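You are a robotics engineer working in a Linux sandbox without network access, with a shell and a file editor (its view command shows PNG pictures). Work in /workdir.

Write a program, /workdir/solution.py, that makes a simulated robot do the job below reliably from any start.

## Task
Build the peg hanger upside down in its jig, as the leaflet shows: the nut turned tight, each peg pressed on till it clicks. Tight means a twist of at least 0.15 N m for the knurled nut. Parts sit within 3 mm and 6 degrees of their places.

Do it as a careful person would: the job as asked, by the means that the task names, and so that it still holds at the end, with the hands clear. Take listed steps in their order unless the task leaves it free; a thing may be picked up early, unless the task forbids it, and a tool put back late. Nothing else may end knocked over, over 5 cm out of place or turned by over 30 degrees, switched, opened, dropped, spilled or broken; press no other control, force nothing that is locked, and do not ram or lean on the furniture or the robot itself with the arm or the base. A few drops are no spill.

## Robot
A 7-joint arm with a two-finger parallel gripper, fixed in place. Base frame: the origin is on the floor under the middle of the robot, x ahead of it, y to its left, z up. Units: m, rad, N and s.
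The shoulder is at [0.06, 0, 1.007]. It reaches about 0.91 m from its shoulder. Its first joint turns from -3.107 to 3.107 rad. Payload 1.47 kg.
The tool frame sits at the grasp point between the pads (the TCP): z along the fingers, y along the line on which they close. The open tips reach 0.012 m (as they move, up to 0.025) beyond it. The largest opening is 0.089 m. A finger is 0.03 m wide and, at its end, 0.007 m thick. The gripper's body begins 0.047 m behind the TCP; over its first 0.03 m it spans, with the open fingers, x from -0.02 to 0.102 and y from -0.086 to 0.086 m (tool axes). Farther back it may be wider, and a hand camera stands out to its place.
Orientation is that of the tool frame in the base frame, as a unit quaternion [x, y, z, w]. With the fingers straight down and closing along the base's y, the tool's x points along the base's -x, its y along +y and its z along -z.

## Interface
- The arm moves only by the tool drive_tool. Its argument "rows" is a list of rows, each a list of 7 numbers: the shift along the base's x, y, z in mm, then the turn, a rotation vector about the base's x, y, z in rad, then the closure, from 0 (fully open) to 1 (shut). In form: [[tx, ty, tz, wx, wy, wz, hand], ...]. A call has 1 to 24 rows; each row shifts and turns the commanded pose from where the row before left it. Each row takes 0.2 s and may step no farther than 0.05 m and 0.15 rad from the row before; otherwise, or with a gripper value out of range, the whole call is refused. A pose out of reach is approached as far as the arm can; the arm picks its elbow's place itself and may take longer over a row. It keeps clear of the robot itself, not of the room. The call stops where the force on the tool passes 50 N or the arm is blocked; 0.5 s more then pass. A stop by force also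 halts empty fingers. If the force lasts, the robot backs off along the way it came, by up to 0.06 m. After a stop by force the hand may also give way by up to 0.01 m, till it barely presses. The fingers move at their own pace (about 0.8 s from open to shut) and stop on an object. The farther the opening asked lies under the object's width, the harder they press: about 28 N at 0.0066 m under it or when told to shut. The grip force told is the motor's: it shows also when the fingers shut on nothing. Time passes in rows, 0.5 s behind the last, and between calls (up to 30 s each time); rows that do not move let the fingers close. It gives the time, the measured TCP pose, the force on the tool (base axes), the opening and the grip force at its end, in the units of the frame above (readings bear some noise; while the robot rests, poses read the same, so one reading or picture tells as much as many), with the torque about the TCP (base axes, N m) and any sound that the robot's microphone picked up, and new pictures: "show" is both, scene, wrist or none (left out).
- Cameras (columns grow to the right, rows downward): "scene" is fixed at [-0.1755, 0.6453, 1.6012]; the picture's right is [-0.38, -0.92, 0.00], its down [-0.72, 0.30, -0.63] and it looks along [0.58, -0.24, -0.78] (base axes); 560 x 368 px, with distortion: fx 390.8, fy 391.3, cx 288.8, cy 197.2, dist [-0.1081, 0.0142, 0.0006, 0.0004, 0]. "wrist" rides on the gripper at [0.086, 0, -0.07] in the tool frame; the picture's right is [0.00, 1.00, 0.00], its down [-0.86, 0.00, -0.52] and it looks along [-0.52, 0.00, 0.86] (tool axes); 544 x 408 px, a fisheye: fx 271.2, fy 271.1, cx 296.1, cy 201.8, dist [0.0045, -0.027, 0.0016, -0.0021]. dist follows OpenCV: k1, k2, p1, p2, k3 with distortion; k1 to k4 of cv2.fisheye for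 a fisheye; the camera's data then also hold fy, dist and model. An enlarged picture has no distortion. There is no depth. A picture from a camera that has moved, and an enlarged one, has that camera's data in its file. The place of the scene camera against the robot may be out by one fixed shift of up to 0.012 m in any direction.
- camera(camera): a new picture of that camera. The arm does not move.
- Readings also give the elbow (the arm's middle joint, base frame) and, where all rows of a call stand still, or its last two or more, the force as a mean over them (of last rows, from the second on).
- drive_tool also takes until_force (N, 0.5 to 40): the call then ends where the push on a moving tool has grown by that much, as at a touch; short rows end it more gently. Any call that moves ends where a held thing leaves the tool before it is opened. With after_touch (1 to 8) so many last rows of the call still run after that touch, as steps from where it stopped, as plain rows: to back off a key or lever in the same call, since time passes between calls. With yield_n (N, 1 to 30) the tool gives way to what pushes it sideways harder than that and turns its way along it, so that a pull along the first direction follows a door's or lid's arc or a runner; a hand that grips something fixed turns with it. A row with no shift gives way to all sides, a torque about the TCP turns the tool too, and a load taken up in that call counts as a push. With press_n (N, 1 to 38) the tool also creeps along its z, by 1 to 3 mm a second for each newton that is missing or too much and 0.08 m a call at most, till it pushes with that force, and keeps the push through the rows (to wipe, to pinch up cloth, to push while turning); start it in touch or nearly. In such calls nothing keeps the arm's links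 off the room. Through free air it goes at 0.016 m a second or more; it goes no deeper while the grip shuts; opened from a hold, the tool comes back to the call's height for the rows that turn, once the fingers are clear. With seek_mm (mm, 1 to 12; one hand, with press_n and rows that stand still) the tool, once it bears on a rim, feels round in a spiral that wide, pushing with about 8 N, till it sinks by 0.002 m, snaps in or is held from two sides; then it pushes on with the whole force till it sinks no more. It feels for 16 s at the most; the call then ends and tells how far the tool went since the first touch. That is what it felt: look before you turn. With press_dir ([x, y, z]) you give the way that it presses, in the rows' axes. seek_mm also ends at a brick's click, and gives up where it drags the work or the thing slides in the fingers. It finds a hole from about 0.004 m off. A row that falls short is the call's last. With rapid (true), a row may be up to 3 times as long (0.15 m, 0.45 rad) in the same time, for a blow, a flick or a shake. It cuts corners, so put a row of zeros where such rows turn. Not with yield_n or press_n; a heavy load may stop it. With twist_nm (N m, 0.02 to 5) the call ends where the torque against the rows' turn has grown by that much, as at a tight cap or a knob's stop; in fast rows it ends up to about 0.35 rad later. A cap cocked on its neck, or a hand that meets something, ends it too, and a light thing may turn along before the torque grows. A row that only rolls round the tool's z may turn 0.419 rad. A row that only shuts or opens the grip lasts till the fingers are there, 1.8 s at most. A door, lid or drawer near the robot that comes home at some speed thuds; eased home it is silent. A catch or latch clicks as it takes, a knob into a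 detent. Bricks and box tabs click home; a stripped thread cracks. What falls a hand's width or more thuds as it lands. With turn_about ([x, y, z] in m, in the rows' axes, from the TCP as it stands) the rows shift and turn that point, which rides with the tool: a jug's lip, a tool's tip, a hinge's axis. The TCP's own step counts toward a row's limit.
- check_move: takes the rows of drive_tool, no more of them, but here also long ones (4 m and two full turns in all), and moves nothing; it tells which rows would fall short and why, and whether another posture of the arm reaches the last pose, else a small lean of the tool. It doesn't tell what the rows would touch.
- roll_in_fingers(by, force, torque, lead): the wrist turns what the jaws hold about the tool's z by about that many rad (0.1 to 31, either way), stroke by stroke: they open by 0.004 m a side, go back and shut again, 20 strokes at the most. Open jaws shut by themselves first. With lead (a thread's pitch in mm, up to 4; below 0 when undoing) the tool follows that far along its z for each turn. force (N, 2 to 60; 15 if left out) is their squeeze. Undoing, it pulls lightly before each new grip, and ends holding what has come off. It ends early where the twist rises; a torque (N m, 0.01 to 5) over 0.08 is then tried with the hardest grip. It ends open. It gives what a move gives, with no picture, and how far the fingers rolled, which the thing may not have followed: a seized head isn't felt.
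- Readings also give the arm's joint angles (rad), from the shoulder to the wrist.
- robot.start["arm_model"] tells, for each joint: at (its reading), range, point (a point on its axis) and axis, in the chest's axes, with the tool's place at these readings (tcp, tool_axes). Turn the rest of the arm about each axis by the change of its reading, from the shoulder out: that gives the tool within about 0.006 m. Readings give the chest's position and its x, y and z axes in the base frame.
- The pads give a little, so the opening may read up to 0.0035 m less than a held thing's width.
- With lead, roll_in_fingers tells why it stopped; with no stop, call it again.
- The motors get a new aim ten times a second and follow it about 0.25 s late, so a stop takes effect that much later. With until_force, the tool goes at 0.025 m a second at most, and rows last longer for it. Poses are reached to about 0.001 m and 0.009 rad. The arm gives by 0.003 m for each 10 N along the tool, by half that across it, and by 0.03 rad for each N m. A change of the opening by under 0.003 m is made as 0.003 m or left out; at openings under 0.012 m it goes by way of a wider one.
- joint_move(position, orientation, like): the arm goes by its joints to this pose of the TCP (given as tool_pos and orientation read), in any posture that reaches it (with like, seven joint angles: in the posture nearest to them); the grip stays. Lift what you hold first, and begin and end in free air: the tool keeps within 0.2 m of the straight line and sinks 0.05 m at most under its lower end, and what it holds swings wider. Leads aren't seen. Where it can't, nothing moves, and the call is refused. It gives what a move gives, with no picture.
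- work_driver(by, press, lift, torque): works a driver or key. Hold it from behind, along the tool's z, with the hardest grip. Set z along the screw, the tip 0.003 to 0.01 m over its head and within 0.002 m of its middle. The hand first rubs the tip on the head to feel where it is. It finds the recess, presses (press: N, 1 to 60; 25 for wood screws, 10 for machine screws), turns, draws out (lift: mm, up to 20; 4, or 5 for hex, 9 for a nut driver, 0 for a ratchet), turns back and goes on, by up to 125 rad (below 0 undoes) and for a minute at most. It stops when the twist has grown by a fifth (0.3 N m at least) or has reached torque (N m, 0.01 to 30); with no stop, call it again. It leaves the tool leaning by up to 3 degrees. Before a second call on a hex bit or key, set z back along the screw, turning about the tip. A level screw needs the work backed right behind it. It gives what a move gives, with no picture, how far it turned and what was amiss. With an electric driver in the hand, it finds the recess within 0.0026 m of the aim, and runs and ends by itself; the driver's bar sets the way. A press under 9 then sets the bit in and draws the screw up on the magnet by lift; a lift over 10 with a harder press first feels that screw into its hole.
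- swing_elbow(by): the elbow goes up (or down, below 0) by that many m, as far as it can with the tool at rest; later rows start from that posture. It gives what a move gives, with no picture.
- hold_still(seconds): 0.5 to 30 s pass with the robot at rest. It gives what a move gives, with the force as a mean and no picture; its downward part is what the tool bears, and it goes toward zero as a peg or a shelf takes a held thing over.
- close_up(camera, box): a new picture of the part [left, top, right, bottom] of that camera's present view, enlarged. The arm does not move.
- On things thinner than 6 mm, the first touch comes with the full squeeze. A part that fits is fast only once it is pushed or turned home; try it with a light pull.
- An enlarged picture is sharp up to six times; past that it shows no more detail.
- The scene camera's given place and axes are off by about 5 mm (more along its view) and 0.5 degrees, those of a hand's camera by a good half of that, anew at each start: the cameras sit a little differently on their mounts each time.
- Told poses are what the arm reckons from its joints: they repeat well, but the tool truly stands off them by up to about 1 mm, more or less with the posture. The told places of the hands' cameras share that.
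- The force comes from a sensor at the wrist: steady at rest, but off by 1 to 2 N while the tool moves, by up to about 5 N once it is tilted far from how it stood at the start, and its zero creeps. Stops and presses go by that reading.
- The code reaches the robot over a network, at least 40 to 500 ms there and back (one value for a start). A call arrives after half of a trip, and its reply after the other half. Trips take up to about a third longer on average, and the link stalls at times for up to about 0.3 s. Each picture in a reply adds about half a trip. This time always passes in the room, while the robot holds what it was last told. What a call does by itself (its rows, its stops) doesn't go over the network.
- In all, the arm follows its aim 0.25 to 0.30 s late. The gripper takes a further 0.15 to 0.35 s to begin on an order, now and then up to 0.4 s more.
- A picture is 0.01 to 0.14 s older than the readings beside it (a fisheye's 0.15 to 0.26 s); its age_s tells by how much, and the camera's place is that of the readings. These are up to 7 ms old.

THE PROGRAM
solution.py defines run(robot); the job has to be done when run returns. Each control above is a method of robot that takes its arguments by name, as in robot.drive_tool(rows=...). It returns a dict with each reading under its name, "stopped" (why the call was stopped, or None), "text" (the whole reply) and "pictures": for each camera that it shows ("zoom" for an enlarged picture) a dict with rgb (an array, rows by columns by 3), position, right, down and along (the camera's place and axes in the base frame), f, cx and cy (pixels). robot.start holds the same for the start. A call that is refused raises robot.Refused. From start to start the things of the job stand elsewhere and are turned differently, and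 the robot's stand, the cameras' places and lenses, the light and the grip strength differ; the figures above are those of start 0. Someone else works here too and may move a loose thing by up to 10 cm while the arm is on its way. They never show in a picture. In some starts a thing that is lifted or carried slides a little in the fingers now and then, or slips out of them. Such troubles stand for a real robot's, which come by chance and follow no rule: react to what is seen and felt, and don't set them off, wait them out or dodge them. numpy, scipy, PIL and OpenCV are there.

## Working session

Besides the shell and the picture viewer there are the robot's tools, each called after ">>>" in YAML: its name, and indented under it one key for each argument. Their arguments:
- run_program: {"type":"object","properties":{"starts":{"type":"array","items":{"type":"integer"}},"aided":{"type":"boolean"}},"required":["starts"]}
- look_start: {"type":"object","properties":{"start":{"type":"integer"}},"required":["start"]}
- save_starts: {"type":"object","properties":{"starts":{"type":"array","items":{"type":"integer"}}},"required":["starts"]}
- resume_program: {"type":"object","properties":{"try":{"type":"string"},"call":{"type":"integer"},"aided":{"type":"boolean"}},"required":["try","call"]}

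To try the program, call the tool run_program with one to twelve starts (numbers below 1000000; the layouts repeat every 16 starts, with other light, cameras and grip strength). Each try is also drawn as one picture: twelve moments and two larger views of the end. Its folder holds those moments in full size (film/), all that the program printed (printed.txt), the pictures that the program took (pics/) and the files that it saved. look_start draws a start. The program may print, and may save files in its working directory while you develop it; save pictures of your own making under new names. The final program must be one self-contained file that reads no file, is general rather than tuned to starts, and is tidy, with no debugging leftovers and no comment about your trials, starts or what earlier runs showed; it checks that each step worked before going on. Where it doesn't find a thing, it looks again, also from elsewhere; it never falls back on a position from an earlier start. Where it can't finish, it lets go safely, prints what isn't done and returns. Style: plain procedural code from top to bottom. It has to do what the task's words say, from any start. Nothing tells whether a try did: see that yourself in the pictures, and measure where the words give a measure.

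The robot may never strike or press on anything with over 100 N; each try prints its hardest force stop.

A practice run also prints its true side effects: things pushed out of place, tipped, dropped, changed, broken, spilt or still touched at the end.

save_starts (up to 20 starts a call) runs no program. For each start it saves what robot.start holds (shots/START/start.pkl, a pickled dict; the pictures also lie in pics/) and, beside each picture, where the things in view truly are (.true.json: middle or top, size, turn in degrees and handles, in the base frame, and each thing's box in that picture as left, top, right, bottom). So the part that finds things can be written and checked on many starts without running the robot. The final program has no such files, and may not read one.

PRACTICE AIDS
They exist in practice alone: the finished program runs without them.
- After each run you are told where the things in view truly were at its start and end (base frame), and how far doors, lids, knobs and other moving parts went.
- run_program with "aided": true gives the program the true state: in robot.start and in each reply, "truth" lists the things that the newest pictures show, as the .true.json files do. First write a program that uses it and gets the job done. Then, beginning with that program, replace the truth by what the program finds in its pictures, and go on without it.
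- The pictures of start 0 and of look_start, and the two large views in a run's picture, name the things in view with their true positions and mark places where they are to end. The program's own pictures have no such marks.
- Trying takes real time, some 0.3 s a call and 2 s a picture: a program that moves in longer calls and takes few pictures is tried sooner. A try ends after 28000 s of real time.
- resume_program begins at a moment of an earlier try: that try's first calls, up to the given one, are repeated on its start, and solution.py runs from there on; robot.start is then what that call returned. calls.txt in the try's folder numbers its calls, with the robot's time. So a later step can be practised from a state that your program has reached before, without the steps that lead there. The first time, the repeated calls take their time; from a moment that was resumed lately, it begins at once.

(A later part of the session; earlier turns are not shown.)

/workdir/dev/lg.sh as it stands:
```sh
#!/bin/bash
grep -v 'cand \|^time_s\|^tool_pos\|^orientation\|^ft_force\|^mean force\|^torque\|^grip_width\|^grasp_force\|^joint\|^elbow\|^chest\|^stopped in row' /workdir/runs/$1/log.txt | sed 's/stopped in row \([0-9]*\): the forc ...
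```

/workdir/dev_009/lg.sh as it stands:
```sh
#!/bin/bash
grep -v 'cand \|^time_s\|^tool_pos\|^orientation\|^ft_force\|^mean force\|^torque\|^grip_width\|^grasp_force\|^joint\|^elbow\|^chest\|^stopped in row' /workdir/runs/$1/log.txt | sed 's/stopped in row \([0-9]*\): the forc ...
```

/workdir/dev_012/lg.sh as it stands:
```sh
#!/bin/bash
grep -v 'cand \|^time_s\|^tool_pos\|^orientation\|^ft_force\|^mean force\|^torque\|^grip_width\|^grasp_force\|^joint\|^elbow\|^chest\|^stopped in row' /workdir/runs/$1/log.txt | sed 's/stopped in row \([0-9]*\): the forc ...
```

>>> run_program:
  starts: [52,53,54,55,56,57,58,59,60,61,62,63]

```text
start 52: the program ran to its end; ended at 692 s after 350 calls; force stops 0; side effects: none; picture: runs/012_start52/film.png
truly, at the start (base frame, m): slotted hub middle [0.678, 0.329, 0.777], turned -45.0 degrees; curved hanger arm middle [0.356, 0.69, 0.772], turned -58.0 degrees; curved hanger arm middle [0.331, 0.665, 0.772], turned -58.0 degrees; curved hanger arm middle [0.307, 0.64, 0.772], turned -58.0 degrees; curved hanger arm middle [0.282, 0.615, 0.772], turned -58.0 degrees; curved hanger arm middle [0.257, 0.591, 0.772], turned -58.0 degrees; curved hanger arm middle [0.232, 0.566, 0.772], turned -58.0 degrees; curved hanger arm middle [0.208, 0.541, 0.772], turned -58.0 degrees; curved hanger arm middle [0.183, 0.516, 0.772], turned -58.0 degrees; clamp disc middle [0.747, 0.26, 0.769], turned -45.0 degrees; clothes peg middle [0.549, 0.245, 0.796], turned -45.0 degrees; clothes peg middle [0.585, 0.21, 0.796], turned -45.0 degrees; clothes peg middle [0.62, 0.175, 0.796], turned -45.0 degrees; clothes peg middle [0.655, 0.139, 0.796], turned -45.0 degrees; clothes peg middle [0.5, 0.196, 0.796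], turned -45.0 degrees; clothes peg middle [0.535, 0.161, 0.796], turned -45.0 degrees
truly, at the end (base frame, m): slotted hub middle [0.449, 0.414, 0.836], turned -42.0 degrees; curved hanger arm middle [0.376, 0.398, 0.835], turned -178.0 degrees; curved hanger arm middle [0.386, 0.454, 0.835], turned 138.0 degrees; curved hanger arm middle [0.433, 0.486, 0.835], turned 92.0 degrees; curved hanger arm middle [0.489, 0.477, 0.835], turned 48.0 degrees; curved hanger arm middle [0.521, 0.43, 0.835], turned 4.0 degrees; curved hanger arm middle [0.512, 0.374, 0.835], turned -41.0 degrees; curved hanger arm middle [0.465, 0.341, 0.835], turned -86.0 degrees; curved hanger arm middle [0.409, 0.35, 0.835], turned -131.0 degrees; clamp disc middle [0.449, 0.414, 0.846], turned 4.0 degrees; clothes peg middle [0.557, 0.352, 0.873], turned -41.0 degrees; clothes peg middle [0.481, 0.294, 0.873], turned -85.0 degrees; clothes peg middle [0.328, 0.383, 0.873], turned 2.0 degrees; clothes peg middle [0.387, 0.305, 0.873], turned 49.0 degrees; clothes peg middle [0.511, 0.521, 0.873], turned 49.0 degrees; clothes peg middle [0.569, 0.447, 0.873], turned 5.0 degrees
The hanger is built.

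start 53: the program ran to its end; ended at 702 s after 344 calls; force stops 1, the hardest at 50 N; side effects: none; picture: runs/012_start53/film.png
truly, at the start (base frame, m): slotted hub middle [0.562, -0.197, 0.777], turned -90.0 degrees; curved hanger arm middle [0.589, 0.286, 0.772], turned -103.0 degrees; curved hanger arm middle [0.554, 0.286, 0.772], turned -103.0 degrees; curved hanger arm middle [0.519, 0.286, 0.772], turned -103.0 degrees; curved hanger arm middle [0.484, 0.286, 0.772], turned -103.0 degrees; curved hanger arm middle [0.449, 0.286, 0.772], turned -103.0 degrees; curved hanger arm middle [0.414, 0.286, 0.772], turned -103.0 degrees; curved hanger arm middle [0.379, 0.286, 0.772], turned -103.0 degrees; curved hanger arm middle [0.344, 0.286, 0.772], turned -103.0 degrees; clamp disc middle [0.562, -0.295, 0.769], turned -90.0 degrees; clothes peg middle [0.412, -0.165, 0.796], turned -90.0 degrees; clothes peg middle [0.412, -0.215, 0.796], turned -90.0 degrees; clothes peg middle [0.412, -0.265, 0.796], turned -90.0 degrees; clothes peg middle [0.412, -0.315, 0.796], turned -90.0 degrees; clothes peg middle [0.342, -0.165, 0.796], turned -90.0 degrees; clothes peg middle [0.342, -0.215, 0.796], turned -90.0 degrees
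truly, at the end (base frame, m): slotted hub middle [0.46, 0.025, 0.836], turned -88.0 degrees; curved hanger arm middle [0.398, 0.067, 0.835], turned 135.0 degrees; curved hanger arm middle [0.445, 0.098, 0.835], turned 91.0 degrees; curved hanger arm middle [0.501, 0.087, 0.835], turned 47.0 degrees; curved hanger arm middle [0.533, 0.039, 0.835], turned 2.0 degrees; curved hanger arm middle [0.521, -0.017, 0.835], turned -43.0 degrees; curved hanger arm middle [0.474, -0.049, 0.835], turned -89.0 degrees; curved hanger arm middle [0.418, -0.037, 0.835], turned -133.0 degrees; curved hanger arm middle [0.386, 0.011, 0.835], turned -179.0 degrees; clamp disc middle [0.46, 0.025, 0.846], turned -43.0 degrees; clothes peg middle [0.488, -0.097, 0.873], turned -88.0 degrees; clothes peg middle [0.431, 0.146, 0.873], turned -89.0 degrees; clothes peg middle [0.354, 0.092, 0.873], turned -45.0 degrees; clothes peg middle [0.337, -0.003, 0.873], turned 0.0 degrees; clothes peg middle [0.58, 0.053, 0.873], turned 2.0 degrees; clothes peg middle [0.565, -0.041, 0.873], turned -43.0 degrees
The hanger is built.

start 54: the program ran to its end; ended at 691 s after 325 calls; force stops 0; side effects: none; picture: runs/012_start54/film.png
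truly, at the start (base frame, m): slotted hub middle [0.562, -0.197, 0.777], turned -90.0 degrees; curved hanger arm middle [0.589, 0.286, 0.772], turned -103.0 degrees; curved hanger arm middle [0.554, 0.286, 0.772], turned -103.0 degrees; curved hanger arm middle [0.519, 0.286, 0.772], turned -103.0 degrees; curved hanger arm middle [0.484, 0.286, 0.772], turned -103.0 degrees; curved hanger arm middle [0.449, 0.286, 0.772], turned -103.0 degrees; curved hanger arm middle [0.414, 0.286, 0.772], turned -103.0 degrees; curved hanger arm middle [0.379, 0.286, 0.772], turned -103.0 degrees; curved hanger arm middle [0.344, 0.286, 0.772], turned -103.0 degrees; clamp disc middle [0.562, -0.295, 0.769], turned -90.0 degrees; clothes peg middle [0.412, -0.165, 0.796], turned -90.0 degrees; clothes peg middle [0.412, -0.215, 0.796], turned -90.0 degrees; clothes peg middle [0.412, -0.265, 0.796], turned -90.0 degrees; clothes peg middle [0.412, -0.315, 0.796], turned -90.0 degrees; clothes peg middle [0.342, -0.165, 0.796], turned -90.0 degrees; clothes peg middle [0.342, -0.215, 0.796], turned -90.0 degrees
truly, at the end (base frame, m): slotted hub middle [0.46, 0.025, 0.836], turned -90.0 degrees; curved hanger arm middle [0.4, 0.069, 0.835], turned 133.0 degrees; curved hanger arm middle [0.448, 0.099, 0.835], turned 90.0 degrees; curved hanger arm middle [0.503, 0.086, 0.835], turned 45.0 degrees; curved hanger arm middle [0.534, 0.037, 0.835], turned 0.0 degrees; curved hanger arm middle [0.521, -0.019, 0.835], turned -45.0 degrees; curved hanger arm middle [0.473, -0.049, 0.835], turned -89.0 degrees; curved hanger arm middle [0.417, -0.036, 0.835], turned -134.0 degrees; curved hanger arm middle [0.386, 0.014, 0.835], turned 178.0 degrees; clamp disc middle [0.46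, 0.024, 0.846], turned -42.0 degrees; clothes peg middle [0.486, -0.097, 0.873], turned -89.0 degrees; clothes peg middle [0.435, 0.147, 0.873], turned -91.0 degrees; clothes peg middle [0.357, 0.096, 0.873], turned -47.0 degrees; clothes peg middle [0.337, 0.002, 0.873], turned -1.0 degrees; clothes peg middle [0.582, 0.05, 0.873], turned 0.0 degrees; clothes peg middle [0.564, -0.044, 0.873], turned -44.0 degrees
The hanger is built.

start 55: the program ran to its end; ended at 663 s after 329 calls; force stops 0; side effects: none; picture: runs/012_start55/film.png
truly, at the start (base frame, m): slotted hub middle [0.572, 0.293, 0.777], turned -45.0 degrees; curved hanger arm middle [0.25, 0.654, 0.772], turned -58.0 degrees; curved hanger arm middle [0.225, 0.629, 0.772], turned -58.0 degrees; curved hanger arm middle [0.201, 0.605, 0.772], turned -58.0 degrees; curved hanger arm middle [0.176, 0.58, 0.772], turned -58.0 degrees; curved hanger arm middle [0.151, 0.555, 0.772], turned -58.0 degrees; curved hanger arm middle [0.126, 0.53, 0.772], turned -58.0 degrees; curved hanger arm middle [0.102, 0.506, 0.772], turned -58.0 degrees; curved hanger arm middle [0.077, 0.481, 0.772], turned -58.0 degrees; clamp disc middle [0.641, 0.224, 0.769], turned -45.0 degrees; clothes peg middle [0.443, 0.21, 0.796], turned -45.0 degrees; clothes peg middle [0.479, 0.175, 0.796], turned -45.0 degrees; clothes peg middle [0.514, 0.139, 0.796], turned -45.0 degrees; clothes peg middle [0.549, 0.104, 0.796], turned -45.0 degrees; clothes peg middle [0.394, 0.161, 0.796], turned -45.0 degrees; clothes peg middle [0.429, 0.125, 0.796], turned -45.0 degrees
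truly, at the end (base frame, m): slotted hub middle [0.342, 0.378, 0.836], turned -46.0 degrees; curved hanger arm middle [0.268, 0.367, 0.835], turned 179.0 degrees; curved hanger arm middle [0.282, 0.422, 0.835], turned 134.0 degrees; curved hanger arm middle [0.331, 0.451, 0.835], turned 90.0 degrees; curved hanger arm middle [0.387, 0.438, 0.835], turned 44.0 degrees; curved hanger arm middle [0.416, 0.389, 0.835], turned -1.0 degrees; curved hanger arm middle [0.402, 0.333, 0.835], turned -46.0 degrees; curved hanger arm middle [0.354, 0.304, 0.835], turned -90.0 degrees; curved hanger arm middle [0.298, 0.317, 0.835], turned -136.0 degrees; clamp disc middle [0.342, 0.378, 0.846], turned 0.0 degrees; clothes peg middle [0.445, 0.308, 0.873], turned -45.0 degrees; clothes peg middle [0.366, 0.256, 0.873], turned -90.0 degrees; clothes peg middle [0.22, 0.355, 0.873], turned -1.0 degrees; clothes peg middle [0.272, 0.274, 0.873], turned 44.0 degrees; clothes peg middle [0.412, 0.481, 0.873], turned -136.0 degrees; clothes peg middle [0.464, 0.401, 0.873], turned 0.0 degrees
The hanger is built.

start 56: the program ran to its end; ended at 669 s after 330 calls; force stops 0; side effects: none; picture: runs/012_start56/film.png
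truly, at the start (base frame, m): slotted hub middle [0.562, -0.197, 0.777], turned -90.0 degrees; curved hanger arm middle [0.589, 0.286, 0.772], turned -103.0 degrees; curved hanger arm middle [0.554, 0.286, 0.772], turned -103.0 degrees; curved hanger arm middle [0.519, 0.286, 0.772], turned -103.0 degrees; curved hanger arm middle [0.484, 0.286, 0.772], turned -103.0 degrees; curved hanger arm middle [0.449, 0.286, 0.772], turned -103.0 degrees; curved hanger arm middle [0.414, 0.286, 0.772], turned -103.0 degrees; curved hanger arm middle [0.379, 0.286, 0.772], turned -103.0 degrees; curved hanger arm middle [0.344, 0.286, 0.772], turned -103.0 degrees; clamp disc middle [0.562, -0.295, 0.769], turned -90.0 degrees; clothes peg middle [0.412, -0.165, 0.796], turned -90.0 degrees; clothes peg middle [0.412, -0.215, 0.796], turned -90.0 degrees; clothes peg middle [0.412, -0.265, 0.796], turned -90.0 degrees; clothes peg middle [0.412, -0.315, 0.796], turned -90.0 degrees; clothes peg middle [0.342, -0.165, 0.796], turned -90.0 degrees; clothes peg middle [0.342, -0.215, 0.796], turned -90.0 degrees
truly, at the end (base frame, m): slotted hub middle [0.459, 0.025, 0.836], turned -91.0 degrees; curved hanger arm middle [0.399, 0.069, 0.835], turned 135.0 degrees; curved hanger arm middle [0.448, 0.099, 0.835], turned 89.0 degrees; curved hanger arm middle [0.504, 0.086, 0.835], turned 44.0 degrees; curved hanger arm middle [0.533, 0.037, 0.835], turned 0.0 degrees; curved hanger arm middle [0.52, -0.018, 0.835], turned -45.0 degrees; curved hanger arm middle [0.471, -0.048, 0.835], turned -90.0 degrees; curved hanger arm middle [0.416, -0.035, 0.835], turned -135.0 degrees; curved hanger arm middle [0.386, 0.014, 0.835], turned 179.0 degrees; clamp disc middle [0.46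, 0.025, 0.846], turned -46.0 degrees; clothes peg middle [0.484, -0.096, 0.873], turned -90.0 degrees; clothes peg middle [0.436, 0.148, 0.873], turned -92.0 degrees; clothes peg middle [0.356, 0.095, 0.873], turned -46.0 degrees; clothes peg middle [0.337, 0.002, 0.873], turned -2.0 degrees; clothes peg middle [0.581, 0.05, 0.873], turned -1.0 degrees; clothes peg middle [0.563, -0.044, 0.873], turned -46.0 degrees
The hanger is built.

start 57: the program ran to its end; ended at 689 s after 345 calls; force stops 0; side effects: none; picture: runs/012_start57/film.png
truly, at the start (base frame, m): slotted hub middle [0.607, 0.258, 0.777], turned -45.0 degrees; curved hanger arm middle [0.285, 0.619, 0.772], turned -58.0 degrees; curved hanger arm middle [0.261, 0.594, 0.772], turned -58.0 degrees; curved hanger arm middle [0.236, 0.569, 0.772], turned -58.0 degrees; curved hanger arm middle [0.211, 0.545, 0.772], turned -58.0 degrees; curved hanger arm middle [0.186, 0.52, 0.772], turned -58.0 degrees; curved hanger arm middle [0.162, 0.495, 0.772], turned -58.0 degrees; curved hanger arm middle [0.137, 0.47, 0.772], turned -58.0 degrees; curved hanger arm middle [0.112, 0.446, 0.772], turned -58.0 degrees; clamp disc middle [0.677, 0.189, 0.769], turned -45.0 degrees; clothes peg middle [0.479, 0.175, 0.796], turned -45.0 degrees; clothes peg middle [0.514, 0.139, 0.796], turned -45.0 degrees; clothes peg middle [0.549, 0.104, 0.796], turned -45.0 degrees; clothes peg middle [0.585, 0.069, 0.796], turned -45.0 degrees; clothes peg middle [0.429, 0.125, 0.796], turned -45.0 degrees; clothes peg middle [0.465, 0.09, 0.796], turned -45.0 degrees
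truly, at the end (base frame, m): slotted hub middle [0.378, 0.342, 0.836], turned -43.0 degrees; curved hanger arm middle [0.305, 0.328, 0.835], turned -178.0 degrees; curved hanger arm middle [0.316, 0.383, 0.835], turned 137.0 degrees; curved hanger arm middle [0.363, 0.415, 0.835], turned 93.0 degrees; curved hanger arm middle [0.419, 0.405, 0.835], turned 48.0 degrees; curved hanger arm middle [0.452, 0.356, 0.835], turned 1.0 degrees; curved hanger arm middle [0.44, 0.3, 0.835], turned -45.0 degrees; curved hanger arm middle [0.393, 0.269, 0.835], turned -89.0 degrees; curved hanger arm middle [0.336, 0.28, 0.835], turned -134.0 degrees; clamp disc middle [0.378, 0.342, 0.846], turned 3.0 degrees; clothes peg middle [0.484, 0.275, 0.873], turned -45.0 degrees; clothes peg middle [0.272, 0.407, 0.873], turned -45.0 degrees; clothes peg middle [0.257, 0.313, 0.873], turned 1.0 degrees; clothes peg middle [0.312, 0.236, 0.873], turned 46.0 degrees; clothes peg middle [0.441, 0.449, 0.873], turned 47.0 degrees; clothes peg middle [0.5, 0.37, 0.873], turned 0.0 degrees
peg 8: the peg slipped out of the fingers
The hanger is built.

start 58: the program ran to its end; ended at 795 s after 342 calls; force stops 0; side effects: none; picture: runs/012_start58/film.png
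truly, at the start (base frame, m): slotted hub middle [0.607, 0.329, 0.777], turned -45.0 degrees; curved hanger arm middle [0.285, 0.69, 0.772], turned -58.0 degrees; curved hanger arm middle [0.261, 0.665, 0.772], turned -58.0 degrees; curved hanger arm middle [0.236, 0.64, 0.772], turned -58.0 degrees; curved hanger arm middle [0.211, 0.615, 0.772], turned -58.0 degrees; curved hanger arm middle [0.186, 0.591, 0.772], turned -58.0 degrees; curved hanger arm middle [0.162, 0.566, 0.772], turned -58.0 degrees; curved hanger arm middle [0.137, 0.541, 0.772], turned -58.0 degrees; curved hanger arm middle [0.112, 0.516, 0.772], turned -58.0 degrees; clamp disc middle [0.677, 0.26, 0.769], turned -45.0 degrees; clothes peg middle [0.479, 0.245, 0.796], turned -45.0 degrees; clothes peg middle [0.514, 0.21, 0.796], turned -45.0 degrees; clothes peg middle [0.549, 0.175, 0.796], turned -45.0 degrees; clothes peg middle [0.585, 0.139, 0.796], turned -45.0 degrees; clothes peg middle [0.429, 0.196, 0.796], turned -45.0 degrees; clothes peg middle [0.465, 0.161, 0.796], turned -45.0 degrees
truly, at the end (base frame, m): slotted hub middle [0.378, 0.413, 0.836], turned -45.0 degrees; curved hanger arm middle [0.304, 0.401, 0.835], turned 179.0 degrees; curved hanger arm middle [0.317, 0.456, 0.835], turned 134.0 degrees; curved hanger arm middle [0.365, 0.486, 0.835], turned 91.0 degrees; curved hanger arm middle [0.421, 0.474, 0.835], turned 46.0 degrees; curved hanger arm middle [0.451, 0.425, 0.835], turned 1.0 degrees; curved hanger arm middle [0.439, 0.369, 0.835], turned -45.0 degrees; curved hanger arm middle [0.39, 0.339, 0.835], turned -90.0 degrees; curved hanger arm middle [0.334, 0.352, 0.835], turned -135.0 degrees; clamp disc middle [0.377, 0.413, 0.846], turned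 8.0 degrees; clothes peg middle [0.274, 0.482, 0.873], turned -46.0 degrees; clothes peg middle [0.403, 0.29, 0.873], turned -90.0 degrees; clothes peg middle [0.256, 0.388, 0.873], turned -1.0 degrees; clothes peg middle [0.309, 0.308, 0.873], turned 45.0 degrees; clothes peg middle [0.445, 0.517, 0.873], turned 46.0 degrees; clothes peg middle [0.499, 0.439, 0.873], turned 1.0 degrees
The hanger is built.

start 59: the program ran to its end; ended at 778 s after 332 calls; force stops 0; side effects: none; picture: runs/012_start59/film.png
truly, at the start (base frame, m): slotted hub middle [0.572, 0.293, 0.777], turned -45.0 degrees; curved hanger arm middle [0.25, 0.654, 0.772], turned -58.0 degrees; curved hanger arm middle [0.225, 0.629, 0.772], turned -58.0 degrees; curved hanger arm middle [0.201, 0.605, 0.772], turned -58.0 degrees; curved hanger arm middle [0.176, 0.58, 0.772], turned -58.0 degrees; curved hanger arm middle [0.151, 0.555, 0.772], turned -58.0 degrees; curved hanger arm middle [0.126, 0.53, 0.772], turned -58.0 degrees; curved hanger arm middle [0.102, 0.506, 0.772], turned -58.0 degrees; curved hanger arm middle [0.077, 0.481, 0.772], turned -58.0 degrees; clamp disc middle [0.641, 0.224, 0.769], turned -45.0 degrees; clothes peg middle [0.443, 0.21, 0.796], turned -45.0 degrees; clothes peg middle [0.479, 0.175, 0.796], turned -45.0 degrees; clothes peg middle [0.514, 0.139, 0.796], turned -45.0 degrees; clothes peg middle [0.549, 0.104, 0.796], turned -45.0 degrees; clothes peg middle [0.394, 0.161, 0.796], turned -45.0 degrees; clothes peg middle [0.429, 0.125, 0.796], turned -45.0 degrees
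truly, at the end (base frame, m): slotted hub middle [0.342, 0.378, 0.836], turned -47.0 degrees; curved hanger arm middle [0.268, 0.369, 0.835], turned 176.0 degrees; curved hanger arm middle [0.283, 0.422, 0.835], turned 134.0 degrees; curved hanger arm middle [0.331, 0.452, 0.835], turned 90.0 degrees; curved hanger arm middle [0.387, 0.438, 0.835], turned 45.0 degrees; curved hanger arm middle [0.416, 0.389, 0.835], turned 0.0 degrees; curved hanger arm middle [0.402, 0.333, 0.835], turned -47.0 degrees; curved hanger arm middle [0.352, 0.303, 0.835], turned -93.0 degrees; curved hanger arm middle [0.296, 0.319, 0.835], turned -138.0 degrees; clamp disc middle [0.342, 0.378, 0.846], turned 1.0 degrees; clothes peg middle [0.445, 0.307, 0.873], turned -46.0 degrees; clothes peg middle [0.362, 0.255, 0.873], turned -93.0 degrees; clothes peg middle [0.219, 0.359, 0.873], turned -4.0 degrees; clothes peg middle [0.269, 0.277, 0.873], turned 42.0 degrees; clothes peg middle [0.412, 0.481, 0.873], turned 45.0 degrees; clothes peg middle [0.464, 0.402, 0.873], turned 1.0 degrees
The hanger is built.

start 60: the program ran to its end; ended at 756 s after 347 calls; force stops 2, the hardest at 50 N; side effects: none; picture: runs/012_start60/film.png
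truly, at the start (base frame, m): slotted hub middle [0.643, 0.223, 0.777], turned -45.0 degrees; curved hanger arm middle [0.321, 0.583, 0.772], turned -58.0 degrees; curved hanger arm middle [0.296, 0.559, 0.772], turned -58.0 degrees; curved hanger arm middle [0.271, 0.534, 0.772], turned -58.0 degrees; curved hanger arm middle [0.247, 0.509, 0.772], turned -58.0 degrees; curved hanger arm middle [0.222, 0.484, 0.772], turned -58.0 degrees; curved hanger arm middle [0.197, 0.46, 0.772], turned -58.0 degrees; curved hanger arm middle [0.172, 0.435, 0.772], turned -58.0 degrees; curved hanger arm middle [0.148, 0.41, 0.772], turned -58.0 degrees; clamp disc middle [0.712, 0.153, 0.769], turned -45.0 degrees; clothes peg middle [0.514, 0.139, 0.796], turned -45.0 degrees; clothes peg middle [0.549, 0.104, 0.796], turned -45.0 degrees; clothes peg middle [0.585, 0.069, 0.796], turned -45.0 degrees; clothes peg middle [0.62, 0.033, 0.796], turned -45.0 degrees; clothes peg middle [0.465, 0.09, 0.796], turned -45.0 degrees; clothes peg middle [0.5, 0.054, 0.796], turned -45.0 degrees
truly, at the end (base frame, m): slotted hub middle [0.413, 0.307, 0.836], turned -46.0 degrees; curved hanger arm middle [0.34, 0.296, 0.835], turned 180.0 degrees; curved hanger arm middle [0.354, 0.352, 0.835], turned 133.0 degrees; curved hanger arm middle [0.403, 0.381, 0.835], turned 89.0 degrees; curved hanger arm middle [0.457, 0.367, 0.835], turned 45.0 degrees; curved hanger arm middle [0.487, 0.319, 0.835], turned 0.0 degrees; curved hanger arm middle [0.473, 0.263, 0.835], turned -46.0 degrees; curved hanger arm middle [0.425, 0.233, 0.835], turned -91.0 degrees; curved hanger arm middle [0.369, 0.247, 0.835], turned -136.0 degrees; clamp disc middle [0.413, 0.307, 0.846], turned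 6.0 degrees; clothes peg middle [0.391, 0.429, 0.873], turned 89.0 degrees; clothes peg middle [0.311, 0.378, 0.873], turned -46.0 degrees; clothes peg middle [0.291, 0.283, 0.873], turned 0.0 degrees; clothes peg middle [0.343, 0.203, 0.873], turned -136.0 degrees; clothes peg middle [0.482, 0.41, 0.873], turned 45.0 degrees; clothes peg middle [0.535, 0.331, 0.873], turned 0.0 degrees
The hanger is built.

start 61: the program ran to its end; ended at 493 s after 228 calls; force stops 0; side effects: none; picture: runs/012_start61/film.png
truly, at the start (base frame, m): slotted hub middle [0.643, 0.364, 0.777], turned -45.0 degrees; curved hanger arm middle [0.321, 0.725, 0.772], turned -58.0 degrees; curved hanger arm middle [0.296, 0.7, 0.772], turned -58.0 degrees; curved hanger arm middle [0.271, 0.675, 0.772], turned -58.0 degrees; curved hanger arm middle [0.247, 0.651, 0.772], turned -58.0 degrees; curved hanger arm middle [0.222, 0.626, 0.772], turned -58.0 degrees; curved hanger arm middle [0.197, 0.601, 0.772], turned -58.0 degrees; curved hanger arm middle [0.172, 0.576, 0.772], turned -58.0 degrees; curved hanger arm middle [0.148, 0.552, 0.772], turned -58.0 degrees; clamp disc middle [0.712, 0.295, 0.769], turned -45.0 degrees; clothes peg middle [0.514, 0.281, 0.796], turned -45.0 degrees; clothes peg middle [0.549, 0.245, 0.796], turned -45.0 degrees; clothes peg middle [0.585, 0.21, 0.796], turned -45.0 degrees; clothes peg middle [0.62, 0.175, 0.796], turned -45.0 degrees; clothes peg middle [0.465, 0.231, 0.796], turned -45.0 degrees; clothes peg middle [0.5, 0.196, 0.796], turned -45.0 degrees
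truly, at the end (base frame, m): slotted hub middle [0.413, 0.45, 0.836], turned -45.0 degrees; curved hanger arm middle [0.321, 0.725, 0.772], turned -58.0 degrees; curved hanger arm middle [0.154, 0.6, 0.772], turned 143.0 degrees; curved hanger arm middle [0.401, 0.524, 0.835], turned 89.0 degrees; curved hanger arm middle [0.457, 0.511, 0.835], turned 44.0 degrees; curved hanger arm middle [0.487, 0.462, 0.835], turned -1.0 degrees; curved hanger arm middle [0.474, 0.406, 0.835], turned -46.0 degrees; curved hanger arm middle [0.425, 0.376, 0.835], turned -91.0 degrees; curved hanger arm middle [0.369, 0.389, 0.835], turned -136.0 degrees; clamp disc middle [0.712, 0.295, 0.769], turned -45.0 degrees; clothes peg middle [0.514, 0.281, 0.796], turned -45.0 degrees; clothes peg middle [0.549, 0.245, 0.796], turned -45.0 degrees; clothes peg middle [0.585, 0.21, 0.796], turned -45.0 degrees; clothes peg middle [0.62, 0.175, 0.796], turned -45.0 degrees; clothes peg middle [0.465, 0.231, 0.796], turned -45.0 degrees; clothes peg middle [0.5, 0.196, 0.796], turned -45.0 degrees
arm 6: the arm is not to be seen at its place
arm 6: the arm did not go down
arm 6: the arm did not go down
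arm 6: the arm did not go down
arm 6: the arm did not go down
arm 6: the arm did not go down
arm 6: the arm did not go down
Stopped, as arm 6 went wrong again and again. Not done: arm 6, arm 7, arm 8, clamp disc, nut, peg 5, peg 4, peg 6, peg 3, peg 7, peg 2, peg 8, peg 1.

start 62: the program ran to its end; ended at 733 s after 339 calls; force stops 0; side effects: none; picture: runs/012_start62/film.png
truly, at the start (base frame, m): slotted hub middle [0.562, -0.297, 0.777], turned -90.0 degrees; curved hanger arm middle [0.589, 0.186, 0.772], turned -103.0 degrees; curved hanger arm middle [0.554, 0.186, 0.772], turned -103.0 degrees; curved hanger arm middle [0.519, 0.186, 0.772], turned -103.0 degrees; curved hanger arm middle [0.484, 0.186, 0.772], turned -103.0 degrees; curved hanger arm middle [0.449, 0.186, 0.772], turned -103.0 degrees; curved hanger arm middle [0.414, 0.186, 0.772], turned -103.0 degrees; curved hanger arm middle [0.379, 0.186, 0.772], turned -103.0 degrees; curved hanger arm middle [0.344, 0.186, 0.772], turned -103.0 degrees; clamp disc middle [0.562, -0.395, 0.769], turned -90.0 degrees; clothes peg middle [0.412, -0.265, 0.796], turned -90.0 degrees; clothes peg middle [0.412, -0.315, 0.796], turned -90.0 degrees; clothes peg middle [0.412, -0.365, 0.796], turned -90.0 degrees; clothes peg middle [0.412, -0.415, 0.796], turned -90.0 degrees; clothes peg middle [0.342, -0.265, 0.796], turned -90.0 degrees; clothes peg middle [0.342, -0.315, 0.796], turned -90.0 degrees
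truly, at the end (base frame, m): slotted hub middle [0.46, -0.074, 0.836], turned -91.0 degrees; curved hanger arm middle [0.4, -0.029, 0.835], turned 132.0 degrees; curved hanger arm middle [0.45, 0.0, 0.835], turned 87.0 degrees; curved hanger arm middle [0.504, -0.014, 0.835], turned 44.0 degrees; curved hanger arm middle [0.534, -0.063, 0.835], turned -1.0 degrees; curved hanger arm middle [0.52, -0.119, 0.835], turned -46.0 degrees; curved hanger arm middle [0.471, -0.148, 0.835], turned -91.0 degrees; curved hanger arm middle [0.415, -0.134, 0.835], turned -136.0 degrees; curved hanger arm middle [0.386, -0.085, 0.835], turned 178.0 degrees; clamp disc middle [0.46, -0.074, 0.846], turned -68.0 degrees; clothes peg middle [0.529, 0.029, 0.873], turned 44.0 degrees; clothes peg middle [0.439, 0.048, 0.873], turned -93.0 degrees; clothes peg middle [0.358, -0.002, 0.873], turned -48.0 degrees; clothes peg middle [0.337, -0.096, 0.873], turned -2.0 degrees; clothes peg middle [0.582, -0.051, 0.873], turned -1.0 degrees; clothes peg middle [0.563, -0.144, 0.873], turned -46.0 degrees
The hanger is built.

start 63: the program ran to its end; ended at 462 s after 192 calls; force stops 0; side effects: none; picture: runs/012_start63/film.png
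truly, at the start (base frame, m): slotted hub middle [0.607, 0.258, 0.777], turned -45.0 degrees; curved hanger arm middle [0.285, 0.619, 0.772], turned -58.0 degrees; curved hanger arm middle [0.261, 0.594, 0.772], turned -58.0 degrees; curved hanger arm middle [0.236, 0.569, 0.772], turned -58.0 degrees; curved hanger arm middle [0.211, 0.545, 0.772], turned -58.0 degrees; curved hanger arm middle [0.186, 0.52, 0.772], turned -58.0 degrees; curved hanger arm middle [0.162, 0.495, 0.772], turned -58.0 degrees; curved hanger arm middle [0.137, 0.47, 0.772], turned -58.0 degrees; curved hanger arm middle [0.112, 0.446, 0.772], turned -58.0 degrees; clamp disc middle [0.677, 0.189, 0.769], turned -45.0 degrees; clothes peg middle [0.479, 0.175, 0.796], turned -45.0 degrees; clothes peg middle [0.514, 0.139, 0.796], turned -45.0 degrees; clothes peg middle [0.549, 0.104, 0.796], turned -45.0 degrees; clothes peg middle [0.585, 0.069, 0.796], turned -45.0 degrees; clothes peg middle [0.429, 0.125, 0.796], turned -45.0 degrees; clothes peg middle [0.465, 0.09, 0.796], turned -45.0 degrees
truly, at the end (base frame, m): slotted hub middle [0.379, 0.343, 0.836], turned -43.0 degrees; curved hanger arm middle [0.299, 0.489, 0.8], turned -84.0 degrees; curved hanger arm middle [0.317, 0.384, 0.835], turned 136.0 degrees; curved hanger arm middle [0.364, 0.416, 0.835], turned 91.0 degrees; curved hanger arm middle [0.42, 0.404, 0.835], turned 47.0 degrees; curved hanger arm middle [0.452, 0.357, 0.835], turned 2.0 degrees; curved hanger arm middle [0.441, 0.301, 0.835], turned -44.0 degrees; curved hanger arm middle [0.393, 0.269, 0.835], turned -88.0 degrees; curved hanger arm middle [0.337, 0.28, 0.835], turned -133.0 degrees; clamp disc middle [0.677, 0.189, 0.769], turned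 -45.0 degrees; clothes peg middle [0.479, 0.175, 0.796], turned -45.0 degrees; clothes peg middle [0.514, 0.139, 0.796], turned -45.0 degrees; clothes peg middle [0.549, 0.104, 0.796], turned -45.0 degrees; clothes peg middle [0.585, 0.069, 0.796], turned -45.0 degrees; clothes peg middle [0.429, 0.125, 0.796], turned -45.0 degrees; clothes peg middle [0.465, 0.09, 0.796], turned -45.0 degrees
arm 7: the arm did not go down
arm 8: the arm slipped out of the fingers
Stopped, as no loose arm is to be found. Not done: arm 8, clamp disc, nut, peg 5, peg 4, peg 6, peg 3, peg 7, peg 2, peg 8, peg 1.
```

```bash
cd /workdir && dev/lg.sh 012_start61 220 | sed -n '/== arm 5 0/,$p'
```

```text
[ 150.4|v23] == arm 5 0
[ 153.9|v24] close look arm 0.95 0.88 [-0.73 -1.17 0.16 0.02 -0.03 0.2 ]
[ 153.9|v24] grip arm room 5.75 lean 0.0
[ 158.5|v24] gripped 9.1 27.6 [-0.4 0.2 0. ]
[ 167.2|v25] hold 0.92 [ 0.72 -0.5 1.64 -0.22 2.07 -0.04] slid 0.95 [ 1.43 -0.47 -0.36 -0.32 0.64 -0.2 ] opening 9.1
[ 167.2|v25] hub 0.89 [-0.35 -0.44 1.02 -0.03 -0.02 0.26]
[ 168.6|v25] line_up miss [1.22 0.19 0. ]
[ 169.4|v25] line_up miss [0.02 0.09 0. ]
[ 172.7|v25] set_down gap 0.63 lateral [ 0.71 -0.55] force [-0.2 0.2 1.3] TOUCH
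[ 175.4|v26] placed arm 0.94 [-0.24 -0.36 1.47 0.11 -0.06 -1.05]
[ 175.4|v26] == arm 6 0
[ 184.9|v27] close look arm 0.9 0.86 [-1.19 -0.85 0.25 0.02 -0.04 0.06]
[ 184.9|v27] grip arm room 5.5 lean 0.0
[ 189.7|v27] gripped 9.1 28.0 [-0.2 0. 0.2]
[ 197.3|v28] hold 0.97 [-0.41 -0.06 1.19 -0.09 -0. -0.83] slid 0.97 [-0.75 -0.16 2.14 -0.12 0.43 -0.64] opening 9.1
[ 197.3|v28] hub 0.92 [-0.03 -0.01 1.01 0.01 -0.03 -0.27]
[ 198.8|v28] line_up miss [ 0.34 -1.45 -0. ]
[ 199.6|v28] line_up miss [ 0.14 -0.25 -0. ]
[ 202.5|v28] set_down gap 2.78 lateral [0.17 0.17] force [ 0.1 -0.2 0.8] TOUCH
[ 219.7|v28] SEEK 1, -0.0002, 1.0]]
[ 221.0|v28] after seek gap 1.87 lateral [-1.31 -0.46] force [0.2 0.2 0.9] TOUCH
[ 223.7|v29] placed arm 0.31 [-0.42 1.66 2.8 -0.49 -0.51 -0.49]
[ 225.1|v30] placed arm 0.32 [0.02 2.42 0.61 1.69 0.38 0.37]
[ 226.6|v30] !! arm 6 the arm is not to be seen at its place
[ 226.6|v30] == arm 6 1
[ 234.3|v31] survey []
[ 237.9|v32] close look arm 0.9 0.85 [-1.11 -0.87 0.1 0.02 -0.02 -0.03]
[ 237.9|v32] grip arm room 6.55 lean 0.12
[ 242.7|v32] gripped 9.1 27.9 [0.1 0.2 0.4]
[ 250.6|v33] hold 0.98 [ 0.31 0.11 -0.18 0.01 0.62 -0.06] slid 0.98 [ 0.48 0.1 -0.56 0. 0.53 -0.06] opening 9.1
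[ 250.6|v33] hub 0.85 [ 0.73 0.7 0.52 0.01 -0.03 2.47]
[ 253.4|v33] MISS [0.65 0.56 4.61] None
[ 253.4|v33] line_up miss [ 0.07 -0.68 -0. ]
[ 255.8|v33] MISS [1.01 0.93 3.31] None
[ 255.8|v33] line_up miss [-1.38 -0.77 -0. ]
[ 258.1|v33] MISS [1.17 1.06 3.31] None
[ 258.1|v33] line_up miss [-0.49 -0.32 -0. ]
[ 259.6|v33] set_down gap 17.83 lateral [0.45 0.42] force [-0.3 -0.4 1. ] TOUCH
[ 276.9|v33] SEEK 1, -0.0002, 1.0]]
[ 278.3|v33] after seek gap 17.72 lateral [-1.33 0.99] force [0.1 0.2 0.6] TOUCH
[ 279.1|v33] !! arm 6 the arm did not go down
[ 279.1|v33] == arm 6 2
[ 281.0|v34] hold 0.97 [-0.12 -0.42 1.68 -0.44 -1.17 -0.07] slid 0.96 [ 0.56 -0.49 -0.39 -0.48 -3.39 -0.01] opening 9.1
[ 281.0|v34] hub 0.82 [-0.34 -0.73 1.37 0. -0.04 0.58]
[ 282.4|v34] line_up miss [ 0.71 -0.44 -0. ]
[ 283.2|v34] line_up miss [ 0.62 -0.38 -0. ]
[ 284.0|v34] line_up miss [-0.08 -0.68 -0. ]
[ 285.4|v34] set_down gap 16.11 lateral [0.65 0.09] force [-0.4 0.3 0.9] TOUCH
[ 302.7|v34] SEEK 1, -0.0001, 1.0]]
[ 304.2|v34] after seek gap 15.73 lateral [-0.16 -2.72] force [-0.2 0.4 0.8] TOUCH
[ 306.6|v34] MISS [-1. -2.4 0.03] None
[ 306.6|v34] !! arm 6 the arm did not go down
[ 306.6|v34] == arm 6 3
[ 316.7|v34] put aside arm [-269.49 7.63 0. ] [-1.09 -0. 1.16 -0.16 0.19 0.02] hand (np.float64(1.0554282800358814), array([ 0.08, -0.03, 0. ])) [1.351, 0.679, -0.012, 1.62, -0.009, 0.759, 0.293]
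[ 323.8|v35] survey [('arm', 320.0, 721.0, -43), ('arm', 205.0, 599.0, -113)]
[ 329.4|v36] close look arm 0.98 0.88 [-0.4 -0.36 0.11 0.01 -0.02 -0.09]
[ 329.4|v36] grip arm room 38.23 lean 0.0
[ 334.3|v36] gripped 9.1 28.0 [-0.1 -0.1 0.3]
[ 339.5|v37] hold 0.95 [ 0.53 0.14 0.92 -0.11 1.53 -0.05] slid 0.93 [ 1.05 0.07 -0.62 -0.12 0.29 0.04] opening 9.1
[ 339.5|v37] hub 0.89 [-0.85 1.71 0.31 0.02 -0.03 -1.38]
[ 342.4|v37] MISS [0.64 0.26 2.81] None
[ 342.4|v37] line_up miss [-0.61 -0.66 -0. ]
[ 344.7|v37] MISS [0.77 0.83 2.71] None
[ 344.7|v37] line_up miss [-0.49 -0.54 -0. ]
[ 347.0|v37] MISS [1.04 1.13 2.61] None
[ 347.0|v37] line_up miss [-0.57 -0.55 -0. ]
[ 348.5|v37] set_down gap 17.16 lateral [0.63 0.2 ] force [-0.4 -0.4 1.3] TOUCH
[ 365.7|v37] SEEK 2, -0.0002, 1.0]]
[ 367.2|v37] after seek gap 16.89 lateral [2.14 4.32] force [-0.7 0.4 1. ] TOUCH
[ 368.0|v37] !! arm 6 the arm did not go down
[ 368.0|v37] == arm 6 4
[ 369.7|v38] hold 0.96 [-0.21 -0.32 0.32 -0.33 -1.38 -0.32] slid 0.94 [-0.26 -0.35 0.18 -0.29 -1.75 -0.27] opening 9.1
[ 369.7|v38] hub 0.85 [ 1.5 -1.87 0.89 0. -0.03 -0.73]
[ 371.2|v38] line_up miss [ 0.25 0.15 -0. ]
[ 372.6|v38] set_down gap 16.85 lateral [-0.11 -0.11] force [ 0. -0.3 0.9] TOUCH
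[ 389.8|v38] SEEK 0.0, 1.0]]
[ 391.1|v38] after seek gap 16.86 lateral [ 2.4 -2.78] force [-0.4 -0.3 1.2] TOUCH
[ 391.9|v38] !! arm 6 the arm did not go down
[ 391.9|v38] == arm 6 5
[ 398.9|v38] put aside arm [-242.37 -55.51 0. ] [-0.33 -1.16 1.9 -0.2 0.07 -0.08] hand (np.float64(-0.5156653451637306), array([ 0.01, -0. , 0. ])) [1.506, 0.681, -0.145, 1.607, 0.122, 0.85, 1.829]
[ 408.2|v39] survey [('arm', 320.0, 720.0, -43), ('arm', 159.0, 604.0, 156)]
[ 415.8|v40] close look arm 0.95 0.87 [ 0.24 -0.25 0.06 0.01 -0.02 0.07]
[ 415.8|v40] grip arm room 47.45 lean 0.0
[ 420.6|v40] gripped 9.1 27.8 [-0.2 -0.1 0.1]
[ 423.6|v41] hold 0.96 [ 0.1 -0.24 -0.44 -0.04 0.25 -0.29] slid 0.95 [-0.17 -0.14 0.91 -0.04 1.86 -0.42] opening 9.1
[ 423.6|v41] hub 0.87 [-1.87 1.29 0.75 0.01 -0.04 -2.68]
[ 426.5|v41] MISS [1.69 0.94 4.49] None
[ 426.5|v41] line_up miss [-1.63 -0.97 -0. ]
[ 429.0|v41] MISS [1.49 1.27 4.39] None
[ 429.0|v41] line_up miss [-0.76 -0.89 -0. ]
[ 431.4|v41] MISS [1.41 1.16 4.19] None
[ 431.4|v41] line_up miss [-0.34 -0.37 -0. ]
[ 432.7|v41] set_down gap 18.42 lateral [0.22 0.1 ] force [-0.8 0. 2. ] TOUCH
[ 449.9|v41] SEEK 1, -0.0001, 1.0]]
[ 451.4|v41] after seek gap 18.0 lateral [3.08 0.04] force [-0.6 0. 1.3] TOUCH
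[ 452.2|v41] !! arm 6 the arm did not go down
[ 452.2|v41] == arm 6 6
[ 453.9|v42] hold 0.94 [-0.07 0.01 1.1 -0.49 -1.91 -0.23] slid 0.96 [ 0.08 -0.05 0.17 -0.52 -3.1 -0.16] opening 9.1
[ 453.9|v42] hub 0.88 [-0.19 -0.16 0.59 0. -0.03 0.04]
[ 456.8|v42] MISS [0.8 0.75 3.2 ] None
[ 456.8|v42] line_up miss [-0.62 -0.98 -0. ]
[ 459.0|v42] MISS [0.74 1.2 3.2 ] None
[ 459.0|v42] line_up miss [-0.48 -0.85 -0. ]
[ 461.3|v42] MISS [0.7 1.36 3.1 ] None
[ 461.3|v42] line_up miss [-0.41 -0.6 -0. ]
[ 462.7|v42] set_down gap 17.43 lateral [0.36 0.36] force [-0.2 -0.4 1.7] TOUCH
[ 479.9|v42] SEEK 1, -0.0003, 1.0]]
[ 481.3|v42] after seek gap 17.01 lateral [-1.07 3.21] force [ 0.1 -0.3 1.2] TOUCH
[ 482.1|v42] !! arm 6 the arm did not go down
[ 489.1|v42] put aside arm [-242.37 -55.51 0. ] [ 1.82 -0.31 2.3 0.17 0.56 0.47] hand (np.float64(-0.5074198948549624), array([-0.01, -0.04, -0. ])) [1.487, 0.689, -0.103, 1.588, 0.037, 0.873, 1.892]
```

```bash
cd /workdir && dev/lg.sh 012_start63 220 | sed -n '/== arm 7 0/,$p'; for r in 53 60; do echo == $r; grep -n -B6 -A6 -i "50 N\|passed\|blocked" runs/012_start$r/log.txt | cut -c1-260 | head -70; done
```

```text
[ 254.8|v29] == arm 7 0
[ 264.1|v30] close look arm 0.9 0.86 [ 0.15 -0.22 -0.03 0.01 -0.02 -0.02]
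[ 264.1|v30] grip arm room 4.74 lean 0.0
[ 270.7|v30] gripped 9.2 28.1 [-0.7 -0.1 -0.2]
[ 278.0|v31] hold 0.98 [-0.21 -0.49 -0.64 -0.3 0.1 -0.54] slid 0.97 [-0.32 -0.45 -0.36 -0.3 0.22 -0.58] opening 9.2
[ 278.0|v31] hub 0.88 [ 0.3 -0.42 0.89 0.03 -0.02 -0.17]
[ 280.4|v31] line_up miss [-0.24 -0.79 -0. ]
[ 281.6|v31] line_up miss [0.16 0.51 0. ]
[ 284.9|v31] set_down gap 2.73 lateral [0.24 0.32] force [-0.5 0.1 -0.2] TOUCH
[ 294.7|v31] REPLY ['stopped in row 3: it sank and bears again, or is held from two sides; the commanded pose is now the measured one'] [-1.3, 0.5, -0.4]
[ 294.7|v31] SEEK 0]]
[ 296.4|v31] after seek gap 2.77 lateral [ 1.46 -1.61] force [-0.6 0.2 -0.5] TOUCH
[ 298.4|v31] !! arm 7 the arm did not go down
[ 298.4|v31] == arm 7 1
[ 301.1|v32] hold 0.93 [-0.38 -0.17 1.3 -0.41 0.11 -0.64] slid 0.93 [-0.69 -0.21 2.09 -0.42 0.44 -0.5 ] opening 9.2
[ 301.1|v32] hub 0.91 [-0.65 0.67 0.78 0.04 -0.02 -0.01]
[ 303.6|v32] line_up miss [0.01 0.33 0. ]
[ 307.1|v32] set_down gap 1.63 lateral [0.01 0.32] force [-0.8 -0.3 0.4] TOUCH
[ 310.6|v33] placed arm 0.94 [ 0.76 0.27 0.96 0.16 -0.01 -0.66]
[ 310.6|v33] == arm 8 0
[ 318.8|v34] close look arm 0.94 0.86 [ 0.51 -0.3 -0.03 0.01 -0.02 -0.03]
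[ 318.8|v34] grip arm room 13.39 lean 0.0
[ 325.4|v34] gripped 9.2 28.4 [-0.2 0.1 -0.3]
[ 328.9|v34] REPLY ['heard: thud', 'stopped in row 12: the held thing left the tool; the commanded pose is now the measured one'] [-0.5, -0.4, -0.4]
[ 328.9|v34] !! arm 8 the arm slipped out of the fingers
[ 328.9|v34] == arm 8 1
[ 335.1|v35] survey []
[ 343.6|v36] survey [('disc', 676.0, 189.0, 0), ('nut', 583.0, 163.0, -1), ('peg', 585.0, 68.0, 137), ('peg', 535.0, 18.0, 136), ('peg', 500.0, 53.0, 134), ('peg', 513.0, 138.0, 139), ('peg', 428.0, 123.0, 136), ('peg', 
[ 358.8|v37] survey []
[ 365.1|v38] survey [('peg', 479.0, 175.0, 128)]
[ 373.3|v39] survey []
[ 378.9|v40] survey []
[ 386.8|v41] survey [('disc', 676.0, 188.0, 0), ('nut', 583.0, 161.0, 16)]
[ 391.8|v42] survey [('disc', 675.0, 187.0, 0), ('nut', 582.0, 162.0, 24), ('peg', 547.0, 103.0, 142), ('peg', 584.0, 68.0, 138), ('peg', 507.0, 142.0, 141), ('peg', 498.0, 53.0, 138), ('peg', 534.0, 18.0, 137), ('peg', 
[ 406.4|v43] survey [('disc', 676.0, 188.0, 0), ('nut', 583.0, 162.0, 2), ('peg', 429.0, 123.0, 131), ('peg', 585.0, 68.0, 138), ('peg', 536.0, 17.0, 139), ('peg', 478.0, 173.0, 134), ('peg', 464.0, 88.0, 132), ('peg', 5
[ 418.6|v44] survey []
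[ 424.4|v45] survey []
[ 430.3|v46] survey []
[ 436.9|v47] survey []
[ 444.3|v48] survey [('disc', 677.0, 188.0, 0), ('nut', 583.0, 162.0, 20), ('peg', 584.0, 67.0, 134), ('peg', 548.0, 102.0, 133)]
[ 452.7|v49] survey [('disc', 675.0, 188.0, 0), ('nut', 582.0, 162.0, 2), ('peg', 584.0, 68.0, 138), ('peg', 478.0, 173.0, 136), ('peg', 513.0, 138.0, 137), ('peg', 548.0, 103.0, 138), ('peg', 534.0, 18.0, 134), ('peg', 
== 53
174-[ 493.1|v43]    press [0.62 0.05 6.74] [-0.3  0.  11.3] [-2.23  0.07 -8.2 ] False [0.07, -0.01, 0.0]
175-[ 493.9|v43]    press [0.64 0.03 6.34] [-0.7 -0.7 15.3] [ -2.93  -0.09 -10.3 ] False [0.01, -0.01, -0.01]
176-[ 494.8|v43]    press [ 0.56 -0.15  5.04] [ 0.3  0.1 16.7] [ -3.67  -0.11 -11.5 ] False [0.04, -0.02, -0.01]
177-[ 495.6|v43]    press [ 0.56 -0.15  4.84] [-0.9  0.1 19.8] [ -4.26  -0.14 -13.8 ] False [0.04, 0.04, -0.02]
178-[ 496.4|v43]    press [ 0.63 -0.15  4.55] [-0.7  0.2 22.2] [ -4.97  -0.18 -16.  ] False [0.05, -0.04, -0.01]
179-[ 497.4|v43]    press [ 0.78 -0.05  4.15] [-0.5 -0.5 24. ] [ -5.82  -0.27 -18.1 ] False [0.01, 0.0, -0.01]
180:[ 498.5|v43]   REPLY ['heard: snap', 'stopped in row 1: the force on the tool passed its limit at 50 N (the readings are from after the stop); the commanded pose is now the measured one'] [0.0, 0.0, 0.3]
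181-[ 498.5|v43]    press [ 0.7  -0.02  0.86] [0.4 0.2 0.4] [0. 0. 0.] True [0.02, -0.05, -0.01]
182-[ 499.3|v43]    press [ 0.8  -0.02  0.76] [-1.6  0.   5.3] [-0.66  0.   -2.4 ] True [0.01, 0.1, -0.01]
183-[ 500.1|v43]    press [ 0.95 -0.02  0.76] [-0.5  0.2  7.6] [-1.81 -0.07 -4.9 ] True [0.01, 0.07, -0.01]
184-[ 501.0|v43]    unloaded [ 0.82 -0.02  0.86] [0.4 0.1 0.6] [ 0.   0.  -0.1] True
185-[ 504.1|v44]    peg 0.93 [ 0.84 -0.12  2.38 -0.01 -1.36  0.11]
186-[ 504.1|v44] == peg 4 0
== 60
172-[ 521.0|v43]    press [-0.1  -0.07  6.4 ] [0.7 0.5 8.4] [-1.3 -1.8 -5.9] False [0.07, -0.01, 0.0]
173-[ 521.9|v43]    press [-0.1   0.07  6.  ] [-0.4 -0.6 12.4] [-1.45 -2.21 -8.  ] False [0.0, 0.04, 0.01]
174-[ 522.9|v43]    press [-0.09  0.05  5.71] [ 0.1 -0.7 15. ] [ -1.89  -2.81 -10.2 ] False [0.01, 0.02, 0.0]
175-[ 523.9|v43]    press [-0.33 -0.09  4.72] [ 0.3  0.6 16.2] [ -2.16  -2.95 -11.7 ] False [0.04, 0.0, -0.01]
176-[ 524.8|v43]    press [-0.31 -0.08  4.32] [-0.5  0.1 18.8] [ -2.35  -3.43 -13.8 ] False [0.01, 0.05, 0.0]
177-[ 525.8|v43]    press [-0.11 -0.08  4.14] [ 0.1 -0.2 21. ] [ -2.82  -3.89 -16.1 ] False [0.04, 0.02, 0.01]
178:[ 527.0|v43]   REPLY ['heard: snap', 'stopped in row 1: the force on the tool passed its limit at 50 N (the readings are from after the stop); the commanded pose is now the measured one'] [0.4, 0.1, 0.5]
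179-[ 527.0|v43]    press [-0.22  0.11  0.53] [0.2 0.1 1.1] [0. 0. 0.] True [0.05, -0.03, 0.01]
180-[ 527.9|v43]    press [-0.08  0.1   0.53] [-1.4 -1.6  5.5] [-0.53 -0.56 -2.5 ] True [-0.02, 0.04, 0.0]
181-[ 528.9|v43]    press [-0.09  0.13  0.54] [0.5 0.7 7. ] [-1.32 -1.41 -5.  ] True [0.04, 0.03, 0.01]
182-[ 529.9|v43]    unloaded [-0.22  0.11  0.63] [0.6 0.3 1.4] [-0.1 -0.1 -0.1] True
183-[ 533.0|v44]    peg 0.84 [ 0.1   0.45  2.15 -0.25 -0.99  0.53]
184-[ 533.0|v44] == peg 4 0
--
253-[ 650.4|v55]    press [ 0.02 -0.35  7.54] [-0.5 -0.3  6.6] [-1.08 -1.29 -3.8 ] False [-0.01, 0.11, 0.0]
254-[ 651.4|v55]    press [ 0.07 -0.41  7.15] [-0.7 -0.8 10.1] [-1.45 -1.88 -5.9 ] False [0.01, 0.04, 0.0]
255-[ 652.4|v55]    press [ 0.14 -0.42  6.65] [-0.3 -1.1 13.3] [-1.88 -2.74 -7.9 ] False [0.02, 0.01, 0.0]
256-[ 653.3|v55]    press [ 0.14 -0.48  5.66] [ 0.   0.2 15.8] [-2.27 -3.41 -9.4 ] False [0.08, -0.01, 0.0]
257-[ 654.3|v55]    press [ 0.21 -0.55  5.36] [-0.6 -0.6 19.1] [ -2.65  -4.02 -11.6 ] False [0.03, 0.05, 0.0]
258-[ 655.3|v55]    press [ 0.   -0.71  4.56] [-0.5 -1.4 22.1] [ -3.35  -4.72 -13.3 ] False [0.03, 0.02, -0.01]
259:[ 656.5|v55]   REPLY ['heard: snap', 'stopped in row 1: the force on the tool passed its limit at 50 N (the readings are from after the stop); the commanded pose is now the measured one'] [-0.2, -0.1, 0.5]
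260-[ 656.5|v55]    press [-0.1  -0.08  0.96] [-0.6  0.   0.8] [0. 0. 0.] True [-0.03, 0.14, -0.03]
261-[ 657.4|v55]    press [-0.12 -0.36  0.96] [ 0.  -0.2  3.3] [-0.6  -0.58 -2.5 ] True [-0.05, 0.08, -0.01]
262-[ 658.4|v55]    press [-0.14 -0.43  0.86] [-1.  -1.9  9.3] [-0.98 -1.44 -4.9 ] True [-0.14, 0.17, -0.02]
263-[ 659.4|v55]    unloaded [-0.03 -0.38  1.06] [-0.1  0.   0.9] [ 0.   0.  -0.2] True
264-[ 662.5|v56]    peg 0.89 [ 0.09  0.16  0.81 -0.4  -0.05  0.21]
265-[ 662.5|v56] == peg 2 0
```

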